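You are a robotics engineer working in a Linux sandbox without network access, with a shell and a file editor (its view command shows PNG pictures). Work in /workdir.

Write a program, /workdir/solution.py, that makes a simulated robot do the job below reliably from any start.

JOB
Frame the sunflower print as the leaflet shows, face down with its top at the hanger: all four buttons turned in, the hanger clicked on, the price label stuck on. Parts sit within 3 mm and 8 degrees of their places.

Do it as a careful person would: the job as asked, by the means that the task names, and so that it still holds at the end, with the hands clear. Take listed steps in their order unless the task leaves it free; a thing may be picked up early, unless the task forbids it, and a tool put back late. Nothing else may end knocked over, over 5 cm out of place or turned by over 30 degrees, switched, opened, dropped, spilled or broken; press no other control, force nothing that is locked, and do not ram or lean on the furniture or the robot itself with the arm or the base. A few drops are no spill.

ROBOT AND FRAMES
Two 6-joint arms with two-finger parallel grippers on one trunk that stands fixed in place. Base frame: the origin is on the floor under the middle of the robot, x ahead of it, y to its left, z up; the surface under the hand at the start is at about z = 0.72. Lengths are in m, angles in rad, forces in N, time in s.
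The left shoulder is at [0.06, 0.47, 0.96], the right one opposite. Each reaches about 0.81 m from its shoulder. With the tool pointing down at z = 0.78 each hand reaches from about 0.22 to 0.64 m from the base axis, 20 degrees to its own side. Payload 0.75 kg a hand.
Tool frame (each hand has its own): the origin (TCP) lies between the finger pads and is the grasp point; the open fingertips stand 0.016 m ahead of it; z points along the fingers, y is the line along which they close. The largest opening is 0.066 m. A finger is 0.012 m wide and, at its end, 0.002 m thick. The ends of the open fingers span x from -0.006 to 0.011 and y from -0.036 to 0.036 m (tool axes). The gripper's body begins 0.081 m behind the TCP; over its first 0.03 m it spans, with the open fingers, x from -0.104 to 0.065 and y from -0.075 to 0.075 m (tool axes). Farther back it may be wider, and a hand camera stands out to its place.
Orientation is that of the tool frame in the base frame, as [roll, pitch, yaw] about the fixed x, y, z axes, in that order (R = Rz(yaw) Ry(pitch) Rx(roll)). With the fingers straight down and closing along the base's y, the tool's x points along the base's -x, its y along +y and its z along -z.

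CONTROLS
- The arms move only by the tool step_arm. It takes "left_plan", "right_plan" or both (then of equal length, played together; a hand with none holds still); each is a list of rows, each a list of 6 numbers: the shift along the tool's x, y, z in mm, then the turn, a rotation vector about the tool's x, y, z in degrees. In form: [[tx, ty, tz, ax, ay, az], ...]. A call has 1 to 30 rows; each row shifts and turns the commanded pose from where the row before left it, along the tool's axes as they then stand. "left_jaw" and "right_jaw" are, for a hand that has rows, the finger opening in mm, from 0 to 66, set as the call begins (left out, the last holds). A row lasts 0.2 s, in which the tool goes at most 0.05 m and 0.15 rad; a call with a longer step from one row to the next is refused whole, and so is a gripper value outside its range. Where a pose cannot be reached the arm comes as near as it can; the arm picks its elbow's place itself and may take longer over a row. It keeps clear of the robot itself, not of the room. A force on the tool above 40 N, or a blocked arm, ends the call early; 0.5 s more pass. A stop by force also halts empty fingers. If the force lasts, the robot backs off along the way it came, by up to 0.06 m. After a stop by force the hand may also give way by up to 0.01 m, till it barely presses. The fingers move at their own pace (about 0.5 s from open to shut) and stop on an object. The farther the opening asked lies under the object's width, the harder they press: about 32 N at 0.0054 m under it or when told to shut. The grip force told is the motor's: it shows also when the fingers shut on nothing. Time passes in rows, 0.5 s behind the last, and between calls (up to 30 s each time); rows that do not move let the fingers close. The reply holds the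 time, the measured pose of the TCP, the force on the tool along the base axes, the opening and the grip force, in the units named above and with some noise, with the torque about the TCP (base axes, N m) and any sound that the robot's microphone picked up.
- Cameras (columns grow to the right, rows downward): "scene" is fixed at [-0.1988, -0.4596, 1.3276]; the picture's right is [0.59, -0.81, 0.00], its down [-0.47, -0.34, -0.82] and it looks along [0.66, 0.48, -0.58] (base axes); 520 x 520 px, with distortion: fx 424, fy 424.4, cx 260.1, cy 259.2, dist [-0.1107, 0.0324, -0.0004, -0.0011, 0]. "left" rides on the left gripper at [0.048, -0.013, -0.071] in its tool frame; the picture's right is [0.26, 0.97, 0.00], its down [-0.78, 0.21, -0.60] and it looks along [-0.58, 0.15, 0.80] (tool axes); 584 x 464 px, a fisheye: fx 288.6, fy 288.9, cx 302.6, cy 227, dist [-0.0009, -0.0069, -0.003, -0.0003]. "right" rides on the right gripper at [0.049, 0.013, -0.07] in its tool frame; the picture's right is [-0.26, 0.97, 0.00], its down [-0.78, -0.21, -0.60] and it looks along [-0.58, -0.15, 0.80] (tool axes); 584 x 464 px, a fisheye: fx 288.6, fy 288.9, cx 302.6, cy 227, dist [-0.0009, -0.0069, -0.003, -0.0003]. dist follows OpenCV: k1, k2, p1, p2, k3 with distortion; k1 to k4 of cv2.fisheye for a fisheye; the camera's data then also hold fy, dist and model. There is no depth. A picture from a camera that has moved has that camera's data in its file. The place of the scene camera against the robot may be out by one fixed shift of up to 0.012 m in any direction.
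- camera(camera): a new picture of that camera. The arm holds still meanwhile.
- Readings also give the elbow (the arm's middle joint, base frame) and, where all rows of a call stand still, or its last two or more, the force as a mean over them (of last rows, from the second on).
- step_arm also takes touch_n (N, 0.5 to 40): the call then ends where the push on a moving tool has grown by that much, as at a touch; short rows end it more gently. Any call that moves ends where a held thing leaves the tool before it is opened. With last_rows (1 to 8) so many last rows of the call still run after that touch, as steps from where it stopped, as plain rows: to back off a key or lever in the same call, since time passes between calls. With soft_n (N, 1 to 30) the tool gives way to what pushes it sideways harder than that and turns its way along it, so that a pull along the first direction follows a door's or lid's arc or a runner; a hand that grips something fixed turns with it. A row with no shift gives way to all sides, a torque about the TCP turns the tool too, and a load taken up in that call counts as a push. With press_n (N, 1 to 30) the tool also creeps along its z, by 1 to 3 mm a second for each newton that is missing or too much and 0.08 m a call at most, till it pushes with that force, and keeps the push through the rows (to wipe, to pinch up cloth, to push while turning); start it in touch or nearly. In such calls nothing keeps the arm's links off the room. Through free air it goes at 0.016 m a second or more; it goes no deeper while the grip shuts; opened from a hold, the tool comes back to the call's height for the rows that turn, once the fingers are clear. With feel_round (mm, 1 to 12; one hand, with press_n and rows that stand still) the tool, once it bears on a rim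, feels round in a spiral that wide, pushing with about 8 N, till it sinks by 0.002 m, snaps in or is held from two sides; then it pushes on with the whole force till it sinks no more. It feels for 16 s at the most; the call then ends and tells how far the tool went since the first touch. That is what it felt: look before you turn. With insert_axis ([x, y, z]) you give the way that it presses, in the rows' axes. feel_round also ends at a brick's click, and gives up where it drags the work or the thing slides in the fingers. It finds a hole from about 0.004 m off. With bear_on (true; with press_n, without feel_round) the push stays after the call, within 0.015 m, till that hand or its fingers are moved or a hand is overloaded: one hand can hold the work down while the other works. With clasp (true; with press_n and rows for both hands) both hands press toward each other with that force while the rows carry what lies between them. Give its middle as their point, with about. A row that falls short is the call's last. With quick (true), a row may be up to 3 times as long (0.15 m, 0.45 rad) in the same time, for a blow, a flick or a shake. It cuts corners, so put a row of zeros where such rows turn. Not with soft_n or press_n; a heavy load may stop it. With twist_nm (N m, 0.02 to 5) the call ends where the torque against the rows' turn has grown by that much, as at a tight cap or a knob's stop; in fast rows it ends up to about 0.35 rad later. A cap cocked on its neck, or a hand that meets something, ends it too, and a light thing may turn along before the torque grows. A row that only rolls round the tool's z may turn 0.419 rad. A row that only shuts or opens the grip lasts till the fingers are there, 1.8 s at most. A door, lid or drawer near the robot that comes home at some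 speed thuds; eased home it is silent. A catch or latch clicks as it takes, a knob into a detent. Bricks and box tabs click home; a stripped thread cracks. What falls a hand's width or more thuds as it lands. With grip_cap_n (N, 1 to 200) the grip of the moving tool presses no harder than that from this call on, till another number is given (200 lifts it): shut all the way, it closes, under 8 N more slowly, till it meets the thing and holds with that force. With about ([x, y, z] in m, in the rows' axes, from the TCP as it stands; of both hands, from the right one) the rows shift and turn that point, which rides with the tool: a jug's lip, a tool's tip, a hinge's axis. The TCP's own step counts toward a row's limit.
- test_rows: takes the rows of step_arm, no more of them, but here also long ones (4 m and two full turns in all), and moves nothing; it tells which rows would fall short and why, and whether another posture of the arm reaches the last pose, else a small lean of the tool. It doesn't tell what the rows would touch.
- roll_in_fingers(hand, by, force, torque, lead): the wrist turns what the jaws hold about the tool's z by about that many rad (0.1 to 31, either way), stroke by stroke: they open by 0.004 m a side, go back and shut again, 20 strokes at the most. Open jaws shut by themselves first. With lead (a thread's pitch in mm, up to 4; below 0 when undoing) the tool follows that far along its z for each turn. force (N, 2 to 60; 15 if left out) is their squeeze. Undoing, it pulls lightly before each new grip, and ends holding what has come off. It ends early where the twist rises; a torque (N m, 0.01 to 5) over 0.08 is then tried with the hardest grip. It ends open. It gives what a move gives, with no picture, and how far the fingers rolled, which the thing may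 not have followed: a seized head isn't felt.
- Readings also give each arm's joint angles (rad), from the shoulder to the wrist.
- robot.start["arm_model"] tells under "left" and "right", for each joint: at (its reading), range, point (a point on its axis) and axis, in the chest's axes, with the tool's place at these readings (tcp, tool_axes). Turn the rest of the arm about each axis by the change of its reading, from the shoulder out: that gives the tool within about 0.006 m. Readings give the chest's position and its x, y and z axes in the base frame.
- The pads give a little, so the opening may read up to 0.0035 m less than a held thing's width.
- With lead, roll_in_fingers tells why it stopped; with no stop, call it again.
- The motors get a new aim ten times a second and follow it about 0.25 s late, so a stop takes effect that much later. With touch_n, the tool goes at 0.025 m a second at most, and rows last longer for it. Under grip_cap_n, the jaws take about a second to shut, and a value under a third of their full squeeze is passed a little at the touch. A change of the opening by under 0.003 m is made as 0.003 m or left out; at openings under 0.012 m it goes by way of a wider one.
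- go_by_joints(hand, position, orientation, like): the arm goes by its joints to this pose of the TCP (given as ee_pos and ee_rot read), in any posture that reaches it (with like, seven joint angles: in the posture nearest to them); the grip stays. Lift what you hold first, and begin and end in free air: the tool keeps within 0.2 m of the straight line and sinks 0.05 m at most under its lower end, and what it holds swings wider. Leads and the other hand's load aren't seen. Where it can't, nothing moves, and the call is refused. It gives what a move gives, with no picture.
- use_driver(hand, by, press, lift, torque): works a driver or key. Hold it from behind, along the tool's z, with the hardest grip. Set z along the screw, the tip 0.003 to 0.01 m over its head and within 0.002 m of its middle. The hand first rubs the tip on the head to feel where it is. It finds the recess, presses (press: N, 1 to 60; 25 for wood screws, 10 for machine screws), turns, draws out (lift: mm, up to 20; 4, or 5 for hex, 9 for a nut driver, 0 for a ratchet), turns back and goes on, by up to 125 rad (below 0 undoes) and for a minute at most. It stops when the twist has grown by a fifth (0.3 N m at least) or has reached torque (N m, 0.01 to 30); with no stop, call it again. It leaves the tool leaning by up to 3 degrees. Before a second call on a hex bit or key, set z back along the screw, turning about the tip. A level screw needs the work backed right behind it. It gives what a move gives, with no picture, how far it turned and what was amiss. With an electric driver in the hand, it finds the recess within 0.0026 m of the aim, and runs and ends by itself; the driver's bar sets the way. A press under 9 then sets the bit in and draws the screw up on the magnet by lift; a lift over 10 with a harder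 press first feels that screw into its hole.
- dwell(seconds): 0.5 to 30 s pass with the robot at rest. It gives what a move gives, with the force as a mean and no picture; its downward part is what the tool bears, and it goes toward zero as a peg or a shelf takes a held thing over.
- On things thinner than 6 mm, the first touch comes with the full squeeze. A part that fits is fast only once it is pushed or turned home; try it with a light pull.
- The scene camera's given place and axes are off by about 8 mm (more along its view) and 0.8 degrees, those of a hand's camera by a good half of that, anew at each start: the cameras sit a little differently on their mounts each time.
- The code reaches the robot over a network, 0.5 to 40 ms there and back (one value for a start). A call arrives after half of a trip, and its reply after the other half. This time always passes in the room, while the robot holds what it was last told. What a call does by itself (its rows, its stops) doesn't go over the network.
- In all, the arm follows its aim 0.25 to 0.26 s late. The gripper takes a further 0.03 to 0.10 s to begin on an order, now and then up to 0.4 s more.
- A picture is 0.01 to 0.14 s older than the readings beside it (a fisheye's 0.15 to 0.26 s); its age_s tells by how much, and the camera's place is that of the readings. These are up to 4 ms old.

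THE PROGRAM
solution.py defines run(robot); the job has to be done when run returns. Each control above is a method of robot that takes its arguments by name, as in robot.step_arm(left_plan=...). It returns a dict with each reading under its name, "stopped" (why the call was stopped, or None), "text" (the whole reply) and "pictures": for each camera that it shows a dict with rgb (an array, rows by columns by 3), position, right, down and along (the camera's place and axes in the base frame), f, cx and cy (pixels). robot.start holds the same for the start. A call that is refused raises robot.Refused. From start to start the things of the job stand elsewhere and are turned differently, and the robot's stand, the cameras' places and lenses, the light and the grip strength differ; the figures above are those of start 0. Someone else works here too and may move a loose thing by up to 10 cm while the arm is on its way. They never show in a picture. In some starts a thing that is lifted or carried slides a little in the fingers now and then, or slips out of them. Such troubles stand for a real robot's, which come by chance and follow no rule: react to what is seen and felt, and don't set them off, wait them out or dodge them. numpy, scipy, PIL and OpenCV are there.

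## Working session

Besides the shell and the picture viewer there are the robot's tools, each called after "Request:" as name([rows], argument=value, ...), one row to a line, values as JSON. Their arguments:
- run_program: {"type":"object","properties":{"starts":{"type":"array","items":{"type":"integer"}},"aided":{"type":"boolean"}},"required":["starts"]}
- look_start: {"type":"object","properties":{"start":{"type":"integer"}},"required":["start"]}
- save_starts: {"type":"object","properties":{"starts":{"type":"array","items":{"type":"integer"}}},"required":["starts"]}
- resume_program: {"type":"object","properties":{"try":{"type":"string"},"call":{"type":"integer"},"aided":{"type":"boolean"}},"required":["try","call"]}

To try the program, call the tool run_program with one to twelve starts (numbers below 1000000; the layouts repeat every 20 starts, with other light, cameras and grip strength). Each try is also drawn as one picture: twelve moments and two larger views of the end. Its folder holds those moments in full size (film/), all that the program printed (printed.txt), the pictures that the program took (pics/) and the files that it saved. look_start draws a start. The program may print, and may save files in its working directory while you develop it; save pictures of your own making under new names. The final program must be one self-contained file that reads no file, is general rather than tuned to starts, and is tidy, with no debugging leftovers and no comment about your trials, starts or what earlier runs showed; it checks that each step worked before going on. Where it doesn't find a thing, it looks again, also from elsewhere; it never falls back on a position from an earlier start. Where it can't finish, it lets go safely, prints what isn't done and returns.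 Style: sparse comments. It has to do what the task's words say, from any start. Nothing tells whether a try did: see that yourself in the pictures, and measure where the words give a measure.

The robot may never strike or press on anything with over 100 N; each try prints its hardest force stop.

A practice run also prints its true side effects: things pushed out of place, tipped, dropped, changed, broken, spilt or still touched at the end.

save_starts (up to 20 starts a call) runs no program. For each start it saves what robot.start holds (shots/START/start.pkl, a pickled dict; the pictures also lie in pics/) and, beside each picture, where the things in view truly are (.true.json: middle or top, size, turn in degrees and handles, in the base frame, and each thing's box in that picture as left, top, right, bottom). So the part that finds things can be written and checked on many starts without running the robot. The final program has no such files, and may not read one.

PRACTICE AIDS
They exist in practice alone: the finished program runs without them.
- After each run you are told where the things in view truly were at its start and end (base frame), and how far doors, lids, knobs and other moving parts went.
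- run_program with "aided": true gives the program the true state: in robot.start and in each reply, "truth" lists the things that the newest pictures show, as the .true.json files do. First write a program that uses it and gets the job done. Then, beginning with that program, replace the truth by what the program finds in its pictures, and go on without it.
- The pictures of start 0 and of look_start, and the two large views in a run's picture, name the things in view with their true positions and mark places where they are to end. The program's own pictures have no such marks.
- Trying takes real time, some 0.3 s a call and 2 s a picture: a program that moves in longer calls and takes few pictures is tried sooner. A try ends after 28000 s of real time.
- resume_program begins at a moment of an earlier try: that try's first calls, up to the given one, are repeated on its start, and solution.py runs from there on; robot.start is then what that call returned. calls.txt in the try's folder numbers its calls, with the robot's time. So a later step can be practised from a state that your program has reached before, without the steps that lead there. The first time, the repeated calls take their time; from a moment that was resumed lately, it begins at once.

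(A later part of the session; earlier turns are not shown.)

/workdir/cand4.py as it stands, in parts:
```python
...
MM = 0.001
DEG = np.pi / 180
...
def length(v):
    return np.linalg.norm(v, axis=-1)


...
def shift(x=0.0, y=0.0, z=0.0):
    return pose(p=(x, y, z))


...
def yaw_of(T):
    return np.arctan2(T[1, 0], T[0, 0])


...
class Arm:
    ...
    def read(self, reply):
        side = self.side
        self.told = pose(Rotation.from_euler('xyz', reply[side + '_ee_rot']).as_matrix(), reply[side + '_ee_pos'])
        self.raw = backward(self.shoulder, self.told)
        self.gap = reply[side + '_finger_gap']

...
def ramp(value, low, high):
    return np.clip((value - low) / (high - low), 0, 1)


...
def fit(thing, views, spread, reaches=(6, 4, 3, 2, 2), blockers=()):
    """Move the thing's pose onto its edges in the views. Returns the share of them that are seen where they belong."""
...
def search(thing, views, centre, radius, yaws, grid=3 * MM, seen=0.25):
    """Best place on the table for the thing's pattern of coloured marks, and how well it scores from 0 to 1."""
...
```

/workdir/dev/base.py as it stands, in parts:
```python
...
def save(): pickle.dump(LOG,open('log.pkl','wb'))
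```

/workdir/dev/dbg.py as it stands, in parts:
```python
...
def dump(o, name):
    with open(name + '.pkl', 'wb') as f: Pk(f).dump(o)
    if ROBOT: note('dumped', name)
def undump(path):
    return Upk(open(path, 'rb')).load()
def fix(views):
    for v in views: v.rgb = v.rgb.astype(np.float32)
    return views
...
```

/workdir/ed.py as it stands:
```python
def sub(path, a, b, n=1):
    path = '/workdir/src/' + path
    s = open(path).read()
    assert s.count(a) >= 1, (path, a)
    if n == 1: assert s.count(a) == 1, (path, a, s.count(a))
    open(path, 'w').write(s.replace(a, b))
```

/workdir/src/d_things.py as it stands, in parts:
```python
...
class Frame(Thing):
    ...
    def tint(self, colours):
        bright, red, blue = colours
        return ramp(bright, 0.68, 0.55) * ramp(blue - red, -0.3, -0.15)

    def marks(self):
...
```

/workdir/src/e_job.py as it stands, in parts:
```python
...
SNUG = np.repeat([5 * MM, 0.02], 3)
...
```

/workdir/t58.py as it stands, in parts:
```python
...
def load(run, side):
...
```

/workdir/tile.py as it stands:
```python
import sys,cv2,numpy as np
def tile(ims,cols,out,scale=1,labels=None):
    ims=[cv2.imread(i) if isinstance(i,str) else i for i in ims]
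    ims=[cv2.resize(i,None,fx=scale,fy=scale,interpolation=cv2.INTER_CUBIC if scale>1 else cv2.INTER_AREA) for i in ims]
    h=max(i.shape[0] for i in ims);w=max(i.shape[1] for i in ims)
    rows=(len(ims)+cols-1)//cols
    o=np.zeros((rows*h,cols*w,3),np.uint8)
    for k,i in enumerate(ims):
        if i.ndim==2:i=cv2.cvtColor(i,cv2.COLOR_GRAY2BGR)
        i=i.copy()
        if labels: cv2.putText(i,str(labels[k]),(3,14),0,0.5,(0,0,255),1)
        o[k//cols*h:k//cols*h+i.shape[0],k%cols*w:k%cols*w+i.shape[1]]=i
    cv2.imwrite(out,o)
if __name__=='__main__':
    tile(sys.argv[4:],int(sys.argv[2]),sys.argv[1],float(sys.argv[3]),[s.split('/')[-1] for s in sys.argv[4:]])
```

```bash
cd /workdir && cat src/h_hanger.py src/i_label.py
```

```text
# ---------------------------------------------------------------- the hanger

SEAT = shift(0, -91.6 * MM, 16.2 * MM) @ turn(Z * np.pi)
LYING = [5 * MM, 3 * MM, 5 * MM, 0.02, 0.3, 0.02]
GRIPPED = [0.2 * MM, 1.5 * MM, 1.5 * MM, 0.1, 0.005, 0.005]
ALL_ROUND = np.arange(0, 360, 10) * DEG


def pinch(lean, half, y, z):
    """The hand's pose on the hanger, closing along its plate and leaning from its z toward its y."""
    return facing(-heading(np.pi / 2, (90 - lean) * DEG), X * half, MM * np.array([0, y, z])) @ shift(*-TIP)


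SLANTED = pinch(48, -1, 1.3, 10.2)
TIPPED = [about(9 * MM * Z, X * angle * DEG) @ shift(y=y * MM) for angle in (0, -12, -24, 12) for y in (0, -2.5, 2.5)][1:]


def centred(grip):
    """The nearest pose in the hand that lies squarely between the pads."""
    x, z = Y * np.sign(grip[1, 0]), unit(grip[:3, 2] * (1, 0, 1))
    return facing(z, np.cross(z, x), grip[:3, 3] * (1, 0, 1))


def spot_hanger(hanger, view, centre, radius):
    score, T = search(hanger, [view], centre, radius, ALL_ROUND, 1.5 * MM)
    fits = []
    for half in (0, np.pi):
        hanger.pose = T @ about(-5 * MM * Y, Z * half) @ hanger.ON_SIDE
        fits.append((fit(hanger, [view], LYING, (10, 6, 4, 3, 2, 1.5)), hanger.pose))
    share, T = max(fits, key=lambda option: option[0])
    hanger.pose = flat(*T[:2, 3], yaw_of(T), T[2, 3] - 5 * MM) @ hanger.ON_SIDE
    note('hanger', score, [round(float(f[0]), 2) for f in fits], apply(hanger.pose, 2.5 * MM * Z), yaw_of(hanger.pose) / DEG)
    keep(view, [hanger])
    tr('picture hanger')
    hanger.known = score > 0.4 and share > 0.55
    return hanger.known


def glints(frame, view):
    """Places on the table with a patch of brass colour, the largest first."""
    xs, ys = np.arange(0.18, 0.65, 2 * MM), np.arange(-0.3, 0.5, 2 * MM)
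    plane = np.stack(np.broadcast_arrays(xs[:, None], ys, TABLE + 5 * MM), -1)
    tint = sample(brass(view.colours()) * view.free, view.project(plane))
    tint *= length(plane - view.pose[:3, 3]) < 0.42
    tint *= outside(block(-76, 76, -101, 101, -50, 50), apply(inv(frame.pose), plane)) > 4 * MM
    mass = cv2.GaussianBlur(tint.astype(np.float32), (0, 0), 4)
    peaks = (mass == cv2.dilate(mass, np.ones((21, 21)))) & (mass > 0.06)
    note('glints', (plane[peaks][:, :2] / MM).round().tolist(), mass[peaks].round(2))
    keep(view, [])
    return plane[peaks][np.argsort(-mass[peaks])][:3]


def find_hanger(job, arm):
    hanger = job.hanger
    hanger.known = False
    for spot in ((0.34, 0.22), (0.34, 0.35), (0.45, 0.2), (0.3, 0.05)):
        arm.travel(arm.vantage(np.r_[spot, TABLE] + corners(160, 220, 0), np.pi, 65 * DEG, 0.24), OPEN)
        for place in glints(job.frame, arm.look()):
            arm.travel(arm.vantage(place + corners(50, 50, 0), np.pi, 65 * DEG, 0.15), OPEN)
            if spot_hanger(hanger, arm.look(), place, 0.03):
                return
    raise Trouble('the hanger was not found')


def pinch_ease(job, arm, T, hold, jaw):
    """How comfortably the hanger is reached where it lies; the fingers may come close to what is around it."""
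    down = shift(z=TABLE + 5 * MM - T[2, 3]) @ T @ hold
    return arm.ease([shift(z=0.03) @ down, down], [job.hanger], jaw, margin=-4 * MM)


def take_hanger(job, arm, hold, jaw):
    hanger = job.hanger
    arm.travel(arm.joints(shift(z=0.03) @ hanger.pose @ hold), OPEN, 0.012)
    if not spot_hanger(hanger, arm.look(), hanger.centre, 0.012):
        raise Trouble('the hanger is no longer where it was')
    goal = hanger.pose @ hold
    for height in (0.012, 0):
        arm.line(shift(z=height) @ goal, 0.005, jaw)
        arm.settle(shift(z=height) @ goal, within=0.7 * MM)
    arm.grip(0)
    note('gap', arm.gap / MM)
    if abs(arm.gap - (jaw - 0.016)) > 3 * MM:
        raise Trouble('the fingers missed the hanger')
    arm.load, hanger.home, hanger.known = (hanger, centred(inv(arm.pose) @ hanger.pose)), hanger.pose, False
    arm.line(shift(z=0.04) @ goal, 0.008, free=False)


def lay_hanger(job, arm, goal):
    down = goal @ inv(arm.load[1])
    arm.travel(arm.joints(shift(z=0.035) @ down), margin=0.012)
    arm.line(shift(z=MM) @ down, 0.006, free=False)
    arm.load = None
    job.hanger.stand(goal)
    arm.grip(arm.gap + 0.016)
    arm.line(shift(z=0.03) @ down)
    arm.grip(OPEN)


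def turn_hanger(job, arm):
    """Lay the hanger where it can be taken at a slant."""
    hanger, options = job.hanger, []
    for x, y, yaw, half in itertools.product((0.39, 0.41), (0.15, 0.17), (-90, -75), (1, -1)):
        goal, hold = flat(x, y + job.frame.centre[1], yaw * DEG) @ hanger.ON_SIDE, pinch(90, half, -2.5, 0.75)
        eases = [pinch_ease(job, arm, T, hold, 0.055) for T in (hanger.pose, goal)]
        options.append((min(*eases, pinch_ease(job, arm, goal, SLANTED, 0.037)), goal, hold))
    goal, hold = best(options, hanger.name)
    take_hanger(job, arm, hold, 0.055)
    lay_hanger(job, arm, goal)
    if not spot_hanger(hanger, arm.look(), hanger.centre, 0.02):
        raise Trouble('the hanger did not come to lie as it should')


def beside_seat(job, arm):
    seat = apply(job.frame.pose @ SEAT, corners(50, 20, 5))
    arm.travel(arm.vantage(seat, yaw_of(job.frame.pose) + 20 * DEG, 35 * DEG, 0.16), OPEN)


def hanger_height(job, arm):
    """How far the hanger stands above its seat, as both cameras see it."""
    frame, hanger = job.frame, job.hanger
    hanger.pose = frame.pose @ SEAT @ shift(z=1.5 * MM)
    own, other = arm.look(), arm.other.look()
    shares = fit_together([frame, hanger], [SNUG, np.repeat([3 * MM, 0.1], 3)], own, other)
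    note('placed', np.round(shares, 2), (change(frame.pose @ SEAT, hanger.pose) / MM).round(1))
    trl('picture hanger')
    keep(own, [frame, hanger])
    keep(other, [frame, hanger])
    if min(shares) < 0.4:
        raise Trouble('the hanger is not on its plate')
    return change(frame.pose @ SEAT, hanger.pose)[2]


def insert_hanger(job, arm):
    """Set the pegs into the holes of the frame's plate and let go."""
    frame, hanger = job.frame, job.hanger

    def hand(height):
        return frame.pose @ SEAT @ shift(z=height * MM) @ inv(arm.load[1])

    def lower(height, tries):
        arm.settle(hand(height), apply(arm.load[1], -6 * MM * Z), tries=tries)

    def measure():
        watch(job, arm, GRIPPED, TIPPED, 0.7)
        arm.load = (hanger, centred(arm.load[1]))
        slipped = change(SLANTED @ shift(*TIP), inv(arm.load[1]) @ shift(*TIP))
        note('slipped', (slipped / MM).round(1))
        if length(slipped[:3]) > 5 * MM or length(slipped[3:]) > 15 * DEG:
            raise Trouble('the hanger has slid in the fingers')

    arm.snapped = arm.other.snapped = False
    arm.travel(arm.joints(hand(30)), margin=0.012)
    check_frame(job, arm)
    beside_seat(job, arm.other)
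    measure()
    for _ in range(8):
        floor = arm.floor.copy()
        arm.line(hand(12), 0.004)
        for height in (12, 8):
            lower(height, 10)
            measure()
        for height in (5, 2):
            lower(height, 5)
        measure()
        arm.floor = floor
        note('to seat', (change(frame.pose @ SEAT, hanger.pose) / MM).round(1))
        if change(frame.pose @ SEAT, hanger.pose)[2] < 4.3 * MM:
            break
    else:
        raise Trouble('the pegs did not find their holes')
    arm.load = None
    arm.grip(0.05)
    arm.line(shift(z=0.035) @ arm.pose, 0.006)
    arm.grip(OPEN)
    if hanger_height(job, arm) > 4.3 * MM:
        raise Trouble('the pegs are not in their holes')


def set_hanger(job):
    hanger, arm = job.hanger, job.left
    place_frame(job, HANGING, 18, 20)
    try:
        if not arm.load:
            find_hanger(job, arm)
            if pinch_ease(job, arm, hanger.pose, SLANTED, 0.037) < 0.1:
                turn_hanger(job, arm)
            take_hanger(job, arm, SLANTED, 0.037)
            checkpoint(job, 'hanger_taken')
        insert_hanger(job, arm)
    finally:
        if arm.load:
            arm.line(shift(z=0.02) @ arm.pose, free=False)
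            lay_hanger(job, arm, hanger.home)


def click_hanger(job):
    dab(job, [apply(SEAT, 11 * MM * Z)], 0.012, range(10, 46, 5)).park()
    trl('picture hanger')
    if not job.left.snapped:
        raise Trouble('the hanger did not click')


# ---------------------------------------------------------------- the label

LAYING, DROOP = 45 * DEG, 6 * DEG
NEAR_ENOUGH, SPREADING = MM * np.linspace(1.4, 2.2, 5), 0.6 * MM * Y
CLOSING = MM * np.array([66, 59, 52, 45, 38, 31, 25, 20, 15.5, 11.5, 7.5, 3.7, 0])
DANGLING = [4 * MM, 4 * MM, MM, 0.04, 0.015, 0.1]
ASKEW = [shift(y=y * MM) @ about(-Label.HEAD, X * angle * DEG) for angle in (0, 12) for y in (0, 6, -6, 12, -12)][1:]


def spot_label(job, view, radius):
    label, feeder = job.label, job.feeder
    score, T = search(feeder, [view], feeder.centre, radius, FACING, 3 * MM, 0.5)
    label.pose, label.held = T @ label.ON_FEEDER, False
    share = fit(label, [view], [0.01, 0.01, 0.003, 0.01, 0.01, 0.1], (10, 6, 4, 3, 2))
    note('label', score, share, label.centre, yaw_of(label.pose) / DEG)
    keep(view, [label])
    tr('price label')
    if score < 0.5 or share < 0.7:
        return False
    label.pose = flat(*label.centre[:2], yaw_of(label.pose), label.centre[2])
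    feeder.stand(flat(*(label.pose @ inv(label.ON_FEEDER))[:2, 3], yaw_of(label.pose)))
    return True


def find_label(job, arm):
    before = job.feeder.pose
    for side, distance, lost in ((-130, 0.16, False), (-170, 0.24, False), (-100, 0.3, False), (-130, 0.2, True)):
        with suppress(Trouble):
            if lost:
                locate(job.feeder, look_around(arm))
            edge = apply(job.feeder.pose @ Label.ON_FEEDER, corners(60, 85, 0))
            arm.travel(arm.vantage(edge, side * DEG, 65 * DEG, distance), OPEN)
            if spot_label(job, arm.look(), 0.12):
                return
    job.feeder.pose = before
    raise Trouble('the label was not found')


def scooping(label, slope, y, z, gap=OPEN):
    """The hand with its lower fingertip so many mm beyond and above the end of the flat tab."""
    tip = label.pose @ shift(0, y * MM, z * MM) @ shift(*-label.HEAD)
    return tip @ turn(-X * slope) @ shift(z=gap / 2) @ facing(Y, -Z) @ shift(*-TIP)


def pinching(label, slope, gap):
    """The hand about the raised tab. While the fingers are wide, the lower one leans the tab back with its tip."""
    wide = min(gap / 0.025, 1)
    foot, rise = 24 + 6 * wide, 15 + 3 * wide
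    return scooping(label, slope, foot - rise * np.cos(slope), rise * np.sin(slope), gap)


def scoop_way(label, slope, nearer=0.0):
    """The lower finger meets the tab's end while it rises, since a push along the label would tear it loose."""
    depth = min(14, OPEN / MM * np.cos(slope) - 2.5)
    first = nearer + depth / np.tan(slope) - 0.4 * (depth - 1) * (1 / np.tan(slope) + 0.17)
    level = first + 0.17 * (depth - 1)
    places = [(-3.5, 22), (-3.5, -3), (first, -depth), (level, -1), (level + 1.3, 5), (level + 4, 9.5), (level + 9, 12),
              (21 - 15 * np.cos(slope), 15 * np.sin(slope))]
    return [scooping(label, slope, *place) for place in places] + [pinching(label, slope, OPEN)]


def overhangs(label, view):
    """Whether the table shows beside the tab."""
    beside = view.project(apply(label.pose, MM * np.array([(x, -30, 0) for x in (-40, -32, 32, 40)])))
    note('beside', sample(view.colours()[2], beside))
    return sample(view.colours()[2], beside).min() < -0.25


def lies_flat(label, view):
    before = label.pose
    share = fit(label, [view], [2 * MM, 2 * MM, MM, 0.01, 0.01, 0.02], (6, 4, 3, 2))
    note('flat', share, change(before, label.pose) / MM)
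    keep(view, [label])
    tr('price label')
    label.pose = before
    return share >= 0.88


def take_label(job, arm):
    """Scoop the overhanging tab upright with the lower finger, pinch it and peel the label off.
    The fingers shut in small steps, so that the lower one keeps its place and does not ram the tab's edge."""
    label, slopes = job.label, np.arange(64, 81, 2) * DEG
    reached = (slope for slope in slopes if arm.ease(scoop_way(label, slope), [job.feeder], OPEN, -3 * MM) > 0)
    slope = next(reached, slopes[-1])
    note('scoop', slope / DEG)
    for nearer in (0, 1.5, 3):
        arm.travel(arm.joints(scoop_way(label, slope)[0]), OPEN, 0.008)
        view = arm.look()
        if not spot_label(job, view, 0.015):
            raise Trouble('the label is no longer where it was')
        if not overhangs(label, view):
            raise Trouble('the label does not stand out from its feeder')
        _, beside, start, *rise = scoop_way(label, slope, nearer)
        arm.through(between([arm.pose, beside, start], 0.005))
        arm.settle(start, TIP + Y * OPEN / 2, MM)
        arm.through(between([start, *rise], 0.002), free=False)
        if not lies_flat(label, arm.look()):
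            break
    else:
        raise Trouble('the tab of the label did not rise')
    for jaw, gap in zip(CLOSING, CLOSING[1:]):
        hold = pinching(label, slope, gap)
        arm.line(hold, jaw=jaw, free=False)
    arm.grip(0)
    arm.load, arm.source, label.held = (label, inv(hold) @ label.pose @ label.tab(slope + DROOP)), hold, True
    lifted = label.pose @ shift(0, 0.025, 0.075) @ inv(label.pose) @ hold
    if not arm.line(lifted, 0.005, free=False):
        arm.line(lifted, 0.005, free=False)
    if lies_flat(label, arm.look()):
        arm.load = None
        raise Trouble('the label stayed on its feeder')
    note('label gap', arm.gap / MM)
    tr('price label')


def label_miss(job, arm):
    """How far the label lies from its place on the backing: along x and y, and turned."""
    frame, label, fits = job.frame, job.label, []
    view = check_frame(job, arm)
    for x, y in itertools.product((0, -6, 6), range(-18, 19, 6)):
        label.pose = frame.pose @ shift(x * MM, y * MM, frame.floor + 0.3 * MM)
        fits.append((fit(label, [view], [5 * MM, 5 * MM, 0.3 * MM, 0.01, 0.01, 0.1], (12, 8, 5, 3, 2)), label.pose))
    share, label.pose = max(fits, key=lambda option: option[0])
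    miss = change(frame.pose, label.pose)
    note('label miss', share, miss[:2] / MM, miss[5] / DEG)
    keep(view, [frame, label])
    trl()
    if share < 0.6:
        raise Trouble('the label does not lie on the backing')
    return miss[[0, 1, 5]]


def peel_back(job, arm, way):
    """Lift the label again by its tab, while the other hand leaves its post to hold the frame down."""
    other, post = arm.other, arm.other.q
    touch = turn(Z * 13 * DEG) @ turn(-Y * 45 * DEG) @ facing(-Z, -X)
    above, down = (job.frame.pose @ shift(-0.052, 0.04, z) @ touch @ shift(*-lowest(touch)) for z in (0.045, 0.006))
    other.travel(other.joints(above), 0, 0.005)
    other.line(down, 0.005, free=False)
    arm.through(way, free=False)
    other.line(above)
    other.travel(post, OPEN, 0.005)
    check_frame(job, other)


def lay_label(job, arm):
    """Set the label's far edge down, roll the rest down behind it and draw the finger out.
    While its tab is still held, a label that lies amiss is peeled up and laid again."""
    frame, label, other = job.frame, job.label, arm.other
    aim, across = MM * np.array([-1.2, -0.5, 0]), np.eye(4)

    def hand(height, raised=LAYING + DROOP):
        return (across @ frame.pose @ flat(*aim, frame.floor + height * MM) @ about(label.HEAD, -X * raised)
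                @ label.tab(LAYING + DROOP - raised) @ inv(arm.load[1]))

    arm.travel(arm.joints(hand(25)))
    above = apply(frame.pose, corners(104, 70, 16, 45))
    other.travel(other.vantage(above, yaw_of(frame.pose) + 130 * DEG, 85 * DEG, 0.16), OPEN)
    watch(job, arm, DANGLING, ASKEW)
    own = frame.pose
    check_frame(job, other)
    across = own @ inv(frame.pose)
    for enough in NEAR_ENOUGH:
        way = [hand(height) for height in (10, 8, 6, 4, 2, 0)]
        way += [hand(*step) for step in np.linspace((-2, LAYING + DROOP), (2, 0), 14)]
        back = way[::-1] + [hand(15), hand(20), hand(25)]
        arm.line(way[0], 0.004)
        arm.through(way, free=False)
        try:
            miss = label_miss(job, other) + SPREADING
            if length(miss[:2]) < enough and abs(miss[2]) < 5 * DEG:
                break
        except Trouble:
            peel_back(job, arm, back)
            raise
        peel_back(job, arm, back)
        aim -= miss * (1 if length(miss[:2]) > 4 * MM else 0.6)
    else:
        raise Trouble('the label did not come to lie in its place')
    checkpoint(job, 'label_laid')
    arm.load, label.held = None, False
    arm.grip(0.012)
    out = shift(*-0.02 * frame.pose[:3, 1]) @ way[-1]
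    arm.line(out, 0.003)
    arm.line(shift(z=0.05) @ out)
    label_miss(job, other)


def set_label(job):
    arm = job.right
    place_frame(job, LABELLING, 33, 16)
    if not arm.load:
        arm.other.park()
        find_label(job, arm)
        take_label(job, arm)
        checkpoint(job, 'label_taken')
    lay_label(job, arm)


def press_label(job):
    dab(job, [np.array([0, y * MM, job.frame.floor]) for y in np.linspace(31.25, -31.25, 6)], 0.026, [10]).park()


def check_label(job):
    arm = job.right
    overlook(job, arm)
    miss = label_miss(job, arm)
    arm.park()
    if length(miss[:2]) > 3 * MM or abs(miss[2]) > 8 * DEG:
        raise Trouble('the label is stuck on %.0f mm and %.0f degrees off' % (length(miss[:2]) / MM, abs(miss[2]) / DEG))
```

```bash
cd /workdir && cp -r src src_v9 && ls runs/*/kept.pkl | wc -l && ls -la runs/*/kept.pkl | awk '{print $5, $9}' | tail -50 | tr '\n' ';' ; cat > t86.py <<'E'
exec(open('/workdir/lib.py').read())
import re
note=lambda *a:None
out=[];FR=[]
for d in sorted(glob.glob('/workdir/runs/*_start*/kept.pkl')):
    r=d.split('/')[-2]
    if r[:3] not in ('090','092','105','116','122'): continue
    try: K=undump(d)
    except Exception as e: print(r,e); continue
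    for v,th,n in K:
        if len(th)==1 and isinstance(th[0],Sheet) and 'backing' in th[0].name: out.append((r,v,th[0]))
        if len(th)==1 and isinstance(th[0],Frame): FR.append((r,v,th[0]))
dump(out,'/workdir/v/stand'); print(len(out),len(FR)); dump(FR,'/workdir/v/frames')
for r,v,s in out:
    fix([v]); P=s.pose; row=[]
    for c in ((0.6,-1,0),(0.7,-1,0),(0.82,-1,0)):
        s.contrast=c; s.pose=P@shift(3*MM,0,3*MM)
        sh=fit(s,[v],[0.02, 0.004, 0.02, 0.02, 0.15, 0.02], (12, 8, 5, 3, 2), [s.holder]); row.append('%.2f %.1f'%(sh,length(s.centre-P[:3,3])/MM))
    print(r,row)
E
python t86.py
```

```text
180
24210679 runs/080_start196/kept.pkl;25297050 runs/081_start196/kept.pkl;22301713 runs/082_start196/kept.pkl;7357873 runs/083_start196/kept.pkl;10872005 runs/084_start196/kept.pkl;1087269 runs/085_start196/kept.pkl;6522175 runs/086_start196/kept.pkl;3007590 runs/087_start196/kept.pkl;8170938 runs/088_start196/kept.pkl;3261232 runs/089_start196/kept.pkl;22578755 runs/090_start200/kept.pkl;25841734 runs/090_start201/kept.pkl;22578755 runs/090_start202/kept.pkl;26654986 runs/090_start203/kept.pkl;22578755 runs/090_start204/kept.pkl;23666361 runs/090_start205/kept.pkl;22578755 runs/090_start206/kept.pkl;33180456 runs/090_start207/kept.pkl;22578755 runs/090_start208/kept.pkl;22578755 runs/090_start209/kept.pkl;100045204 runs/091_start205/kept.pkl;99230543 runs/091_start207/kept.pkl;105482383 runs/092_start200/kept.pkl;111192517 runs/092_start201/kept.pkl;95968971 runs/092_start202/kept.pkl;100319131 runs/092_start203/kept.pkl;109832081 runs/092_start204/kept.pkl;95968971 runs/092_start206/kept.pkl;112004886 runs/092_start208/kept.pkl;117716675 runs/092_start209/kept.pkl;118530042 runs/092_start210/kept.pkl;100318600 runs/092_start211/kept.pkl;4348213 runs/093_start209/kept.pkl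;5436569 runs/094_start209/kept.pkl;2174251 runs/095_start209/kept.pkl;3261232 runs/096_start209/kept.pkl;4348213 runs/097_start209/kept.pkl;6522175 runs/098_start209/kept.pkl;13335127 runs/099_start209/kept.pkl;19859916 runs/102_start209/kept.pkl;107930488 runs/105_start243/kept.pkl;10870099 runs/110_start243/kept.pkl;11433850 runs/114_start243/kept.pkl;106569118 runs/116_start260/kept.pkl;4367925 runs/117_start260/kept.pkl;51663136 runs/118_start260/kept.pkl;40521762 runs/119_start260/kept.pkl;104400337 runs/122_start274/kept.pkl;66620858 runs/122_start275/kept.pkl;116356640 runs/122_start278/kept.pkl;15 454
092_start200 ['0.98 0.0', '0.98 0.2', '0.96 0.4']
092_start201 ['0.99 0.2', '0.98 0.4', '0.92 0.7']
092_start202 ['0.97 0.0', '0.98 0.1', '0.98 0.4']
092_start203 ['0.90 0.0', '0.92 0.1', '0.89 0.4']
092_start204 ['0.96 0.0', '0.95 0.1', '0.95 0.2']
092_start206 ['0.90 0.0', '0.90 0.1', '0.90 0.4']
092_start208 ['0.98 0.0', '0.98 0.1', '0.94 0.4']
092_start209 ['0.93 0.0', '0.94 0.1', '0.94 0.4']
092_start210 ['0.98 0.0', '0.98 0.0', '0.95 0.1']
092_start211 ['0.92 0.1', '0.92 0.0', '0.94 1.2']
105_start243 ['0.88 0.0', '0.92 0.1', '0.90 0.6']
116_start260 ['0.98 0.1', '0.98 0.2', '0.98 0.4']
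122_start274 ['0.98 0.0', '0.96 0.0', '0.95 0.1']
122_start275 ['0.74 0.0', '0.74 0.2', '0.70 0.4']
122_start278 ['0.98 0.1', '0.97 0.1', '0.97 0.2']
```

```bash
cd /workdir && cat > t87.py <<'E'
exec(open('/workdir/lib.py').read())
note=lambda *a:None
keep=lambda *a:None
FR=undump('/workdir/v/frames.pkl')
rows=[]
old=Frame.tint
def new(self,colours):
    bright, red, blue = colours
    return np.maximum(old(self,colours), ramp(blue-red,0,0.06)*ramp(bright,0.95,0.8))
rng=np.random.default_rng(0)
for r,v,f in FR[::2]:
    fix([v]); P=f.pose; row=[]
    for t in (old,new):
        Frame.tint=t; f.pose=P
        yaws = yaw_of(P) + np.arange(-20,21,4) * DEG
        sc,T=search(f,[v],f.centre,0.03,yaws,3*MM,0.1); row+=[sc,length(T[:2,3]-P[:2,3])/MM]
    f.pose=P; row.append(fit(f,[v],SNUG,(4,3,2,1.5)))
    w=[]
    for k in range(4):
        a=k*np.pi/2; f.pose=P@shift(24*MM*np.cos(a),24*MM*np.sin(a)); s=fit(f,[v],SNUG,(12, 8, 5, 3, 2, 1.5))
        if length(f.centre-P[:3,3])>5*MM: w.append(s)
    row.append(max(w+[0])); rows.append(row); v.rgb=None
a=np.array(rows); np.save('/workdir/v/fr.npy',a)
for k,n in enumerate('old olderr new newerr share wrong'.split()): print(n,np.percentile(a[:,k],[0,1,5,25,50,75,95,99,100]).round(2))
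print(a[np.argsort(a[:,0])[:12]].round(2))
E
time python t87.py
```

```text
old [0.68 0.72 0.87 0.91 0.93 0.95 0.96 0.98 0.98]
olderr [ 3.    3.32  6.    6.71  8.49  9.49 10.82 12.54 13.42]
new [0.83 0.84 0.87 0.91 0.93 0.95 0.96 0.98 0.98]
newerr [ 3.    3.32  6.    6.71  8.49  9.49 10.82 12.73 12.73]
share [0.37 0.4  0.42 0.56 0.82 0.94 1.   1.   1.  ]
wrong [0.25 0.26 0.28 0.47 0.61 0.66 0.74 0.78 0.79]
[[ 0.68 10.82  0.87  6.71  0.58  0.48]
 [ 0.7   8.49  0.87  8.49  0.64  0.49]
 [ 0.72  8.49  0.84  6.71  0.61  0.48]
 [ 0.73 10.82  0.86  8.49  0.66  0.51]
 [ 0.74 13.42  0.95 10.82  0.55  0.42]
 [ 0.8   6.71  0.88  6.71  0.72  0.52]
 [ 0.82  8.49  0.89  8.49  0.53  0.46]
 [ 0.83  9.49  0.93  9.49  0.79  0.65]
 [ 0.84  6.71  0.84  6.71  0.65  0.48]
 [ 0.85  8.49  0.85  8.49  0.49  0.42]
 [ 0.86  9.    0.86  9.    0.89  0.64]
 [ 0.87  8.49  0.87  8.49  0.79  0.63]]
real	0m57.751s
user	0m54.304s
sys	0m2.542s
```

```bash
cd /workdir && cat > t88.py <<'E'
exec(open('/workdir/lib.py').read())
S=pickle.load(open('/workdir/v/edgecol.pkl','rb'))
from scipy.cluster.vq import kmeans2
cur={'glass pane':(-1,1,0),'window mat':(-0.3,0,1),'sunflower print':(-0.5,0,1),'backing board':(0.82,-1,0)}
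lay={'glass pane':(-0.7,1,0),'window mat':(0.5,0.5,-0.4),'sunflower print':(0.5,0.5,-0.4),'backing board':(0.8,-0.1,-0.7)}
for k in S:
    d=(S[k][:,:3]-S[k][:,3:6]).astype(float); far=S[k][:,7]<-75
    w0=np.array((cur if k[1]=='watch' else lay)[k[0]],float)
    def merit(w):
        x=d@w/np.linalg.norm(w); return np.mean(np.clip(x/10,0,1)), np.mean(np.clip(x[far]/10,0,1))
    rng=np.random.default_rng(0); W=rng.normal(size=(3000,3)); m=np.array([merit(w) for w in W]); i=np.argsort(-m.sum(1))[:3]
    print(k,len(d),'now',w0,np.round(merit(w0),2),'best',[((W[j]/np.abs(W[j]).max()).round(2).tolist(),m[j].round(2).tolist()) for j in i])
E
python t88.py
```

```text
('glass pane', 'watch') 13593 now [-1.  1.  0.] [0.95 0.86] best [([-0.6, 0.56, 1.0], [1.0, 0.99]), ([-0.54, 0.44, 1.0], [1.0, 0.99]), ([-0.91, 1.0, 0.93], [1.0, 0.99])]
('glass pane', 'inspect') 8864 now [-0.7  1.   0. ] [0.91 1.  ] best [([0.18, 1.0, 0.8], [0.96, 1.0]), ([0.21, 1.0, 0.89], [0.96, 1.0]), ([0.26, 1.0, 0.94], [0.96, 1.0])]
('window mat', 'watch') 14275 now [-0.3  0.   1. ] [0.91 0.76] best [([-0.98, 0.23, 1.0], [0.93, 0.83]), ([-1.0, 0.26, 0.97], [0.93, 0.83]), ([-1.0, 0.27, 0.97], [0.93, 0.83])]
('window mat', 'inspect') 8523 now [ 0.5  0.5 -0.4] [0.95 1.  ] best [([-0.45, -0.31, 1.0], [0.98, 1.0]), ([-0.25, -0.47, 1.0], [0.98, 1.0]), ([-0.33, -0.36, 1.0], [0.98, 1.0])]
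('sunflower print', 'watch') 8464 now [-0.5  0.   1. ] [1. 1.] best [([1.0, -0.44, 0.66], [1.0, 1.0]), ([0.64, -0.56, 1.0], [1.0, 1.0]), ([1.0, 0.19, 0.63], [1.0, 1.0])]
('sunflower print', 'inspect') 6895 now [ 0.5  0.5 -0.4] [1. 1.] best [([0.55, 1.0, -0.05], [1.0, 1.0]), ([-0.55, 0.32, 1.0], [1.0, 1.0]), ([0.22, 1.0, -0.39], [1.0, 1.0])]
('backing board', 'watch') 9328 now [ 0.82 -1.    0.  ] [0.98 0.99] best [([0.81, -1.0, -0.02], [0.98, 0.99]), ([0.91, -1.0, -0.36], [0.99, 0.99]), ([0.94, -1.0, -0.35], [0.99, 0.99])]
('backing board', 'inspect') 4597 now [ 0.8 -0.1 -0.7] [1. 1.] best [([1.0, 0.42, -0.41], [1.0, 1.0]), ([1.0, 0.31, 0.03], [1.0, 1.0]), ([1.0, 0.91, -0.03], [1.0, 1.0])]
```

```bash
cd /workdir && python - <<'E'
exec(open('ed.py').read())
sub('d_things.py','''        return ramp(bright, 0.68, 0.55) * ramp(blue - red, -0.3, -0.15)
''','''        sheen = ramp(bright, 0.95, 0.8) * ramp(blue - red, 0, 0.06)
        return np.maximum(ramp(bright, 0.68, 0.55) * ramp(blue - red, -0.3, -0.15), sheen)
''')
E
python t82.py; (python t85.py glass "[(-1,1,0),(-0.6,0.56,1.0),(-0.9,1,0.5)]" > v/o1.txt &) ; python t85.py mat "[(-0.3,0,1),(-0.98,0.23,1.0),(-0.65,0.1,1)]"; sleep 20; cat v/o1.txt
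```

```text
276_left 0.7566661592348904 0.6843657817109144 [ 0.446 -0.012  0.72 ] [ 0.4416 -0.0145  0.7221]
[array([0.39, 0.65, 1.06]), array([-0.11, -0.06,  0.27]), array([-0.75,  0.02,  0.06])]
291_left 0.7657237053043667 0.6863905325443787 [ 0.446 -0.018  0.72 ] [ 0.4415 -0.0154  0.7239]
[array([0.41, 0.66, 1.15]), array([-0.1 , -0.06,  0.22]), array([-0.76,  0.02,  0.07])]
284_left 0.8645319982115285 0.9285714285714286 [ 0.422 -0.021  0.72 ] [ 0.4275 -0.0148  0.7158]
[array([0.39, 0.44, 0.81]), array([-0.13, -0.1 ,  0.26]), array([-0.93,  0.05,  0.07])]
mat (-0.3, 0, 1) 60 share [0.7  0.75 0.84] margin [-0.05 -0.03 -0.02 -0.01 -0.  ] 0.15 err [-0.15  0.8   0.96] [0.56 0.77 0.55]
mat (-0.98, 0.23, 1.0) 60 share [0.72 0.75 0.84] margin [-0.03 -0.01 -0.01  0.02  0.05] 0.19 err [-0.06  0.62  0.88] [0.56 0.81 0.66]
mat (-0.65, 0.1, 1) 60 share [0.7  0.75 0.84] margin [-0.03 -0.02 -0.01  0.    0.02] 0.17 err [-0.13  0.73  0.95] [0.56 0.77 0.63]
```

View /workdir/v/a.png

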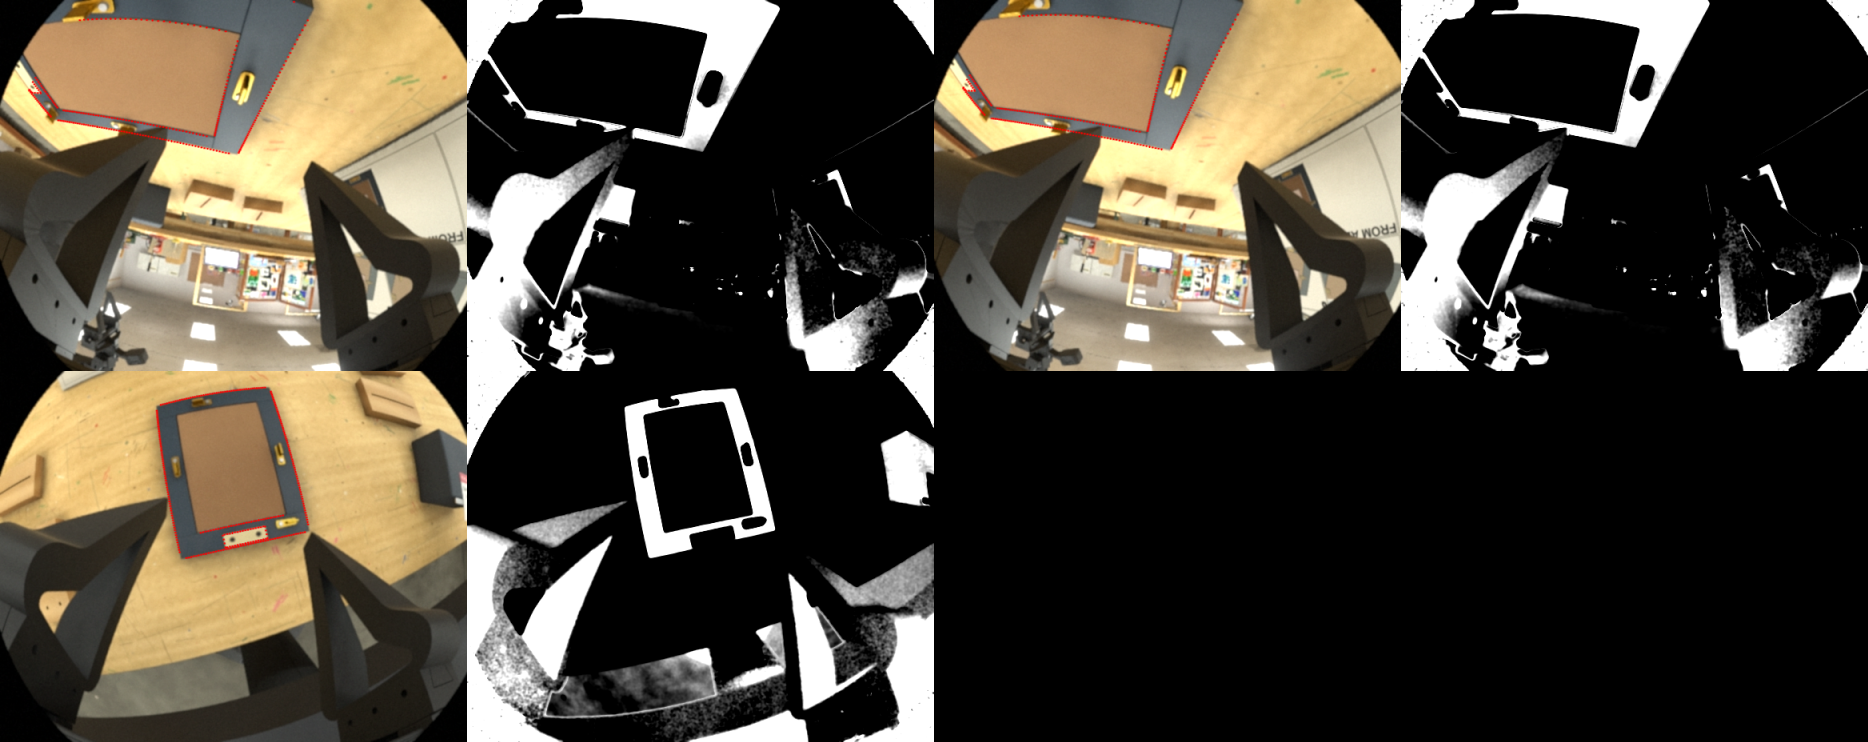

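```bash
cd /workdir && sleep 30; cat v/o1.txt; cat ed.py
```

```text
def sub(path, a, b, n=1):
    path = '/workdir/src/' + path
    s = open(path).read()
    assert s.count(a) >= 1, (path, a)
    if n == 1: assert s.count(a) == 1, (path, a, s.count(a))
    open(path, 'w').write(s.replace(a, b))
```

```bash
cd /workdir && sleep 20; cat v/o1.txt; ps aux | grep t85 | head; (python t85.py glass "[(-1,1,0),(-0.6,0.56,1.0)]" > v/o1.txt 2>&1 & python t85.py glass "[(-0.9,1,0.5),(-0.9,0.9,1.0)]" > v/o2.txt 2>&1; wait); cat v/o1.txt v/o2.txt
```

```text
agent    25409  0.0  0.0   4320  2624 ?        S    00:45   0:00 grep t85
glass (-1, 1, 0) 100 share [0.63 0.79 0.93] margin [-0.02 -0.    0.02  0.04  0.07] 0.2 err [-0.21 -0.13  0.1 ] [0.59 0.77 0.76]
glass (-0.6, 0.56, 1.0) 100 share [0.8  0.92 0.98] margin [-0.05  0.01  0.03  0.05  0.09] 0.17 err [ 0.   -0.48 -0.15] [0.53 0.72 0.96]
glass (-0.9, 1, 0.5) 100 share [0.82 0.94 1.  ] margin [-0.05  0.05  0.05  0.1   0.13] 0.19 err [-0.08 -0.46 -0.03] [0.54 0.73 0.89]
glass (-0.9, 1, 0.5) 100 share [0.82 0.94 1.  ] margin [-0.05  0.05  0.05  0.1   0.13] 0.19 err [-0.08 -0.46 -0.03] [0.54 0.73 0.89]
glass (-0.9, 0.9, 1.0) 100 share [0.79 0.93 0.99] margin [-0.06  0.02  0.03  0.03  0.1 ] 0.17 err [-0.03 -0.48 -0.12] [0.53 0.72 0.93]
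```

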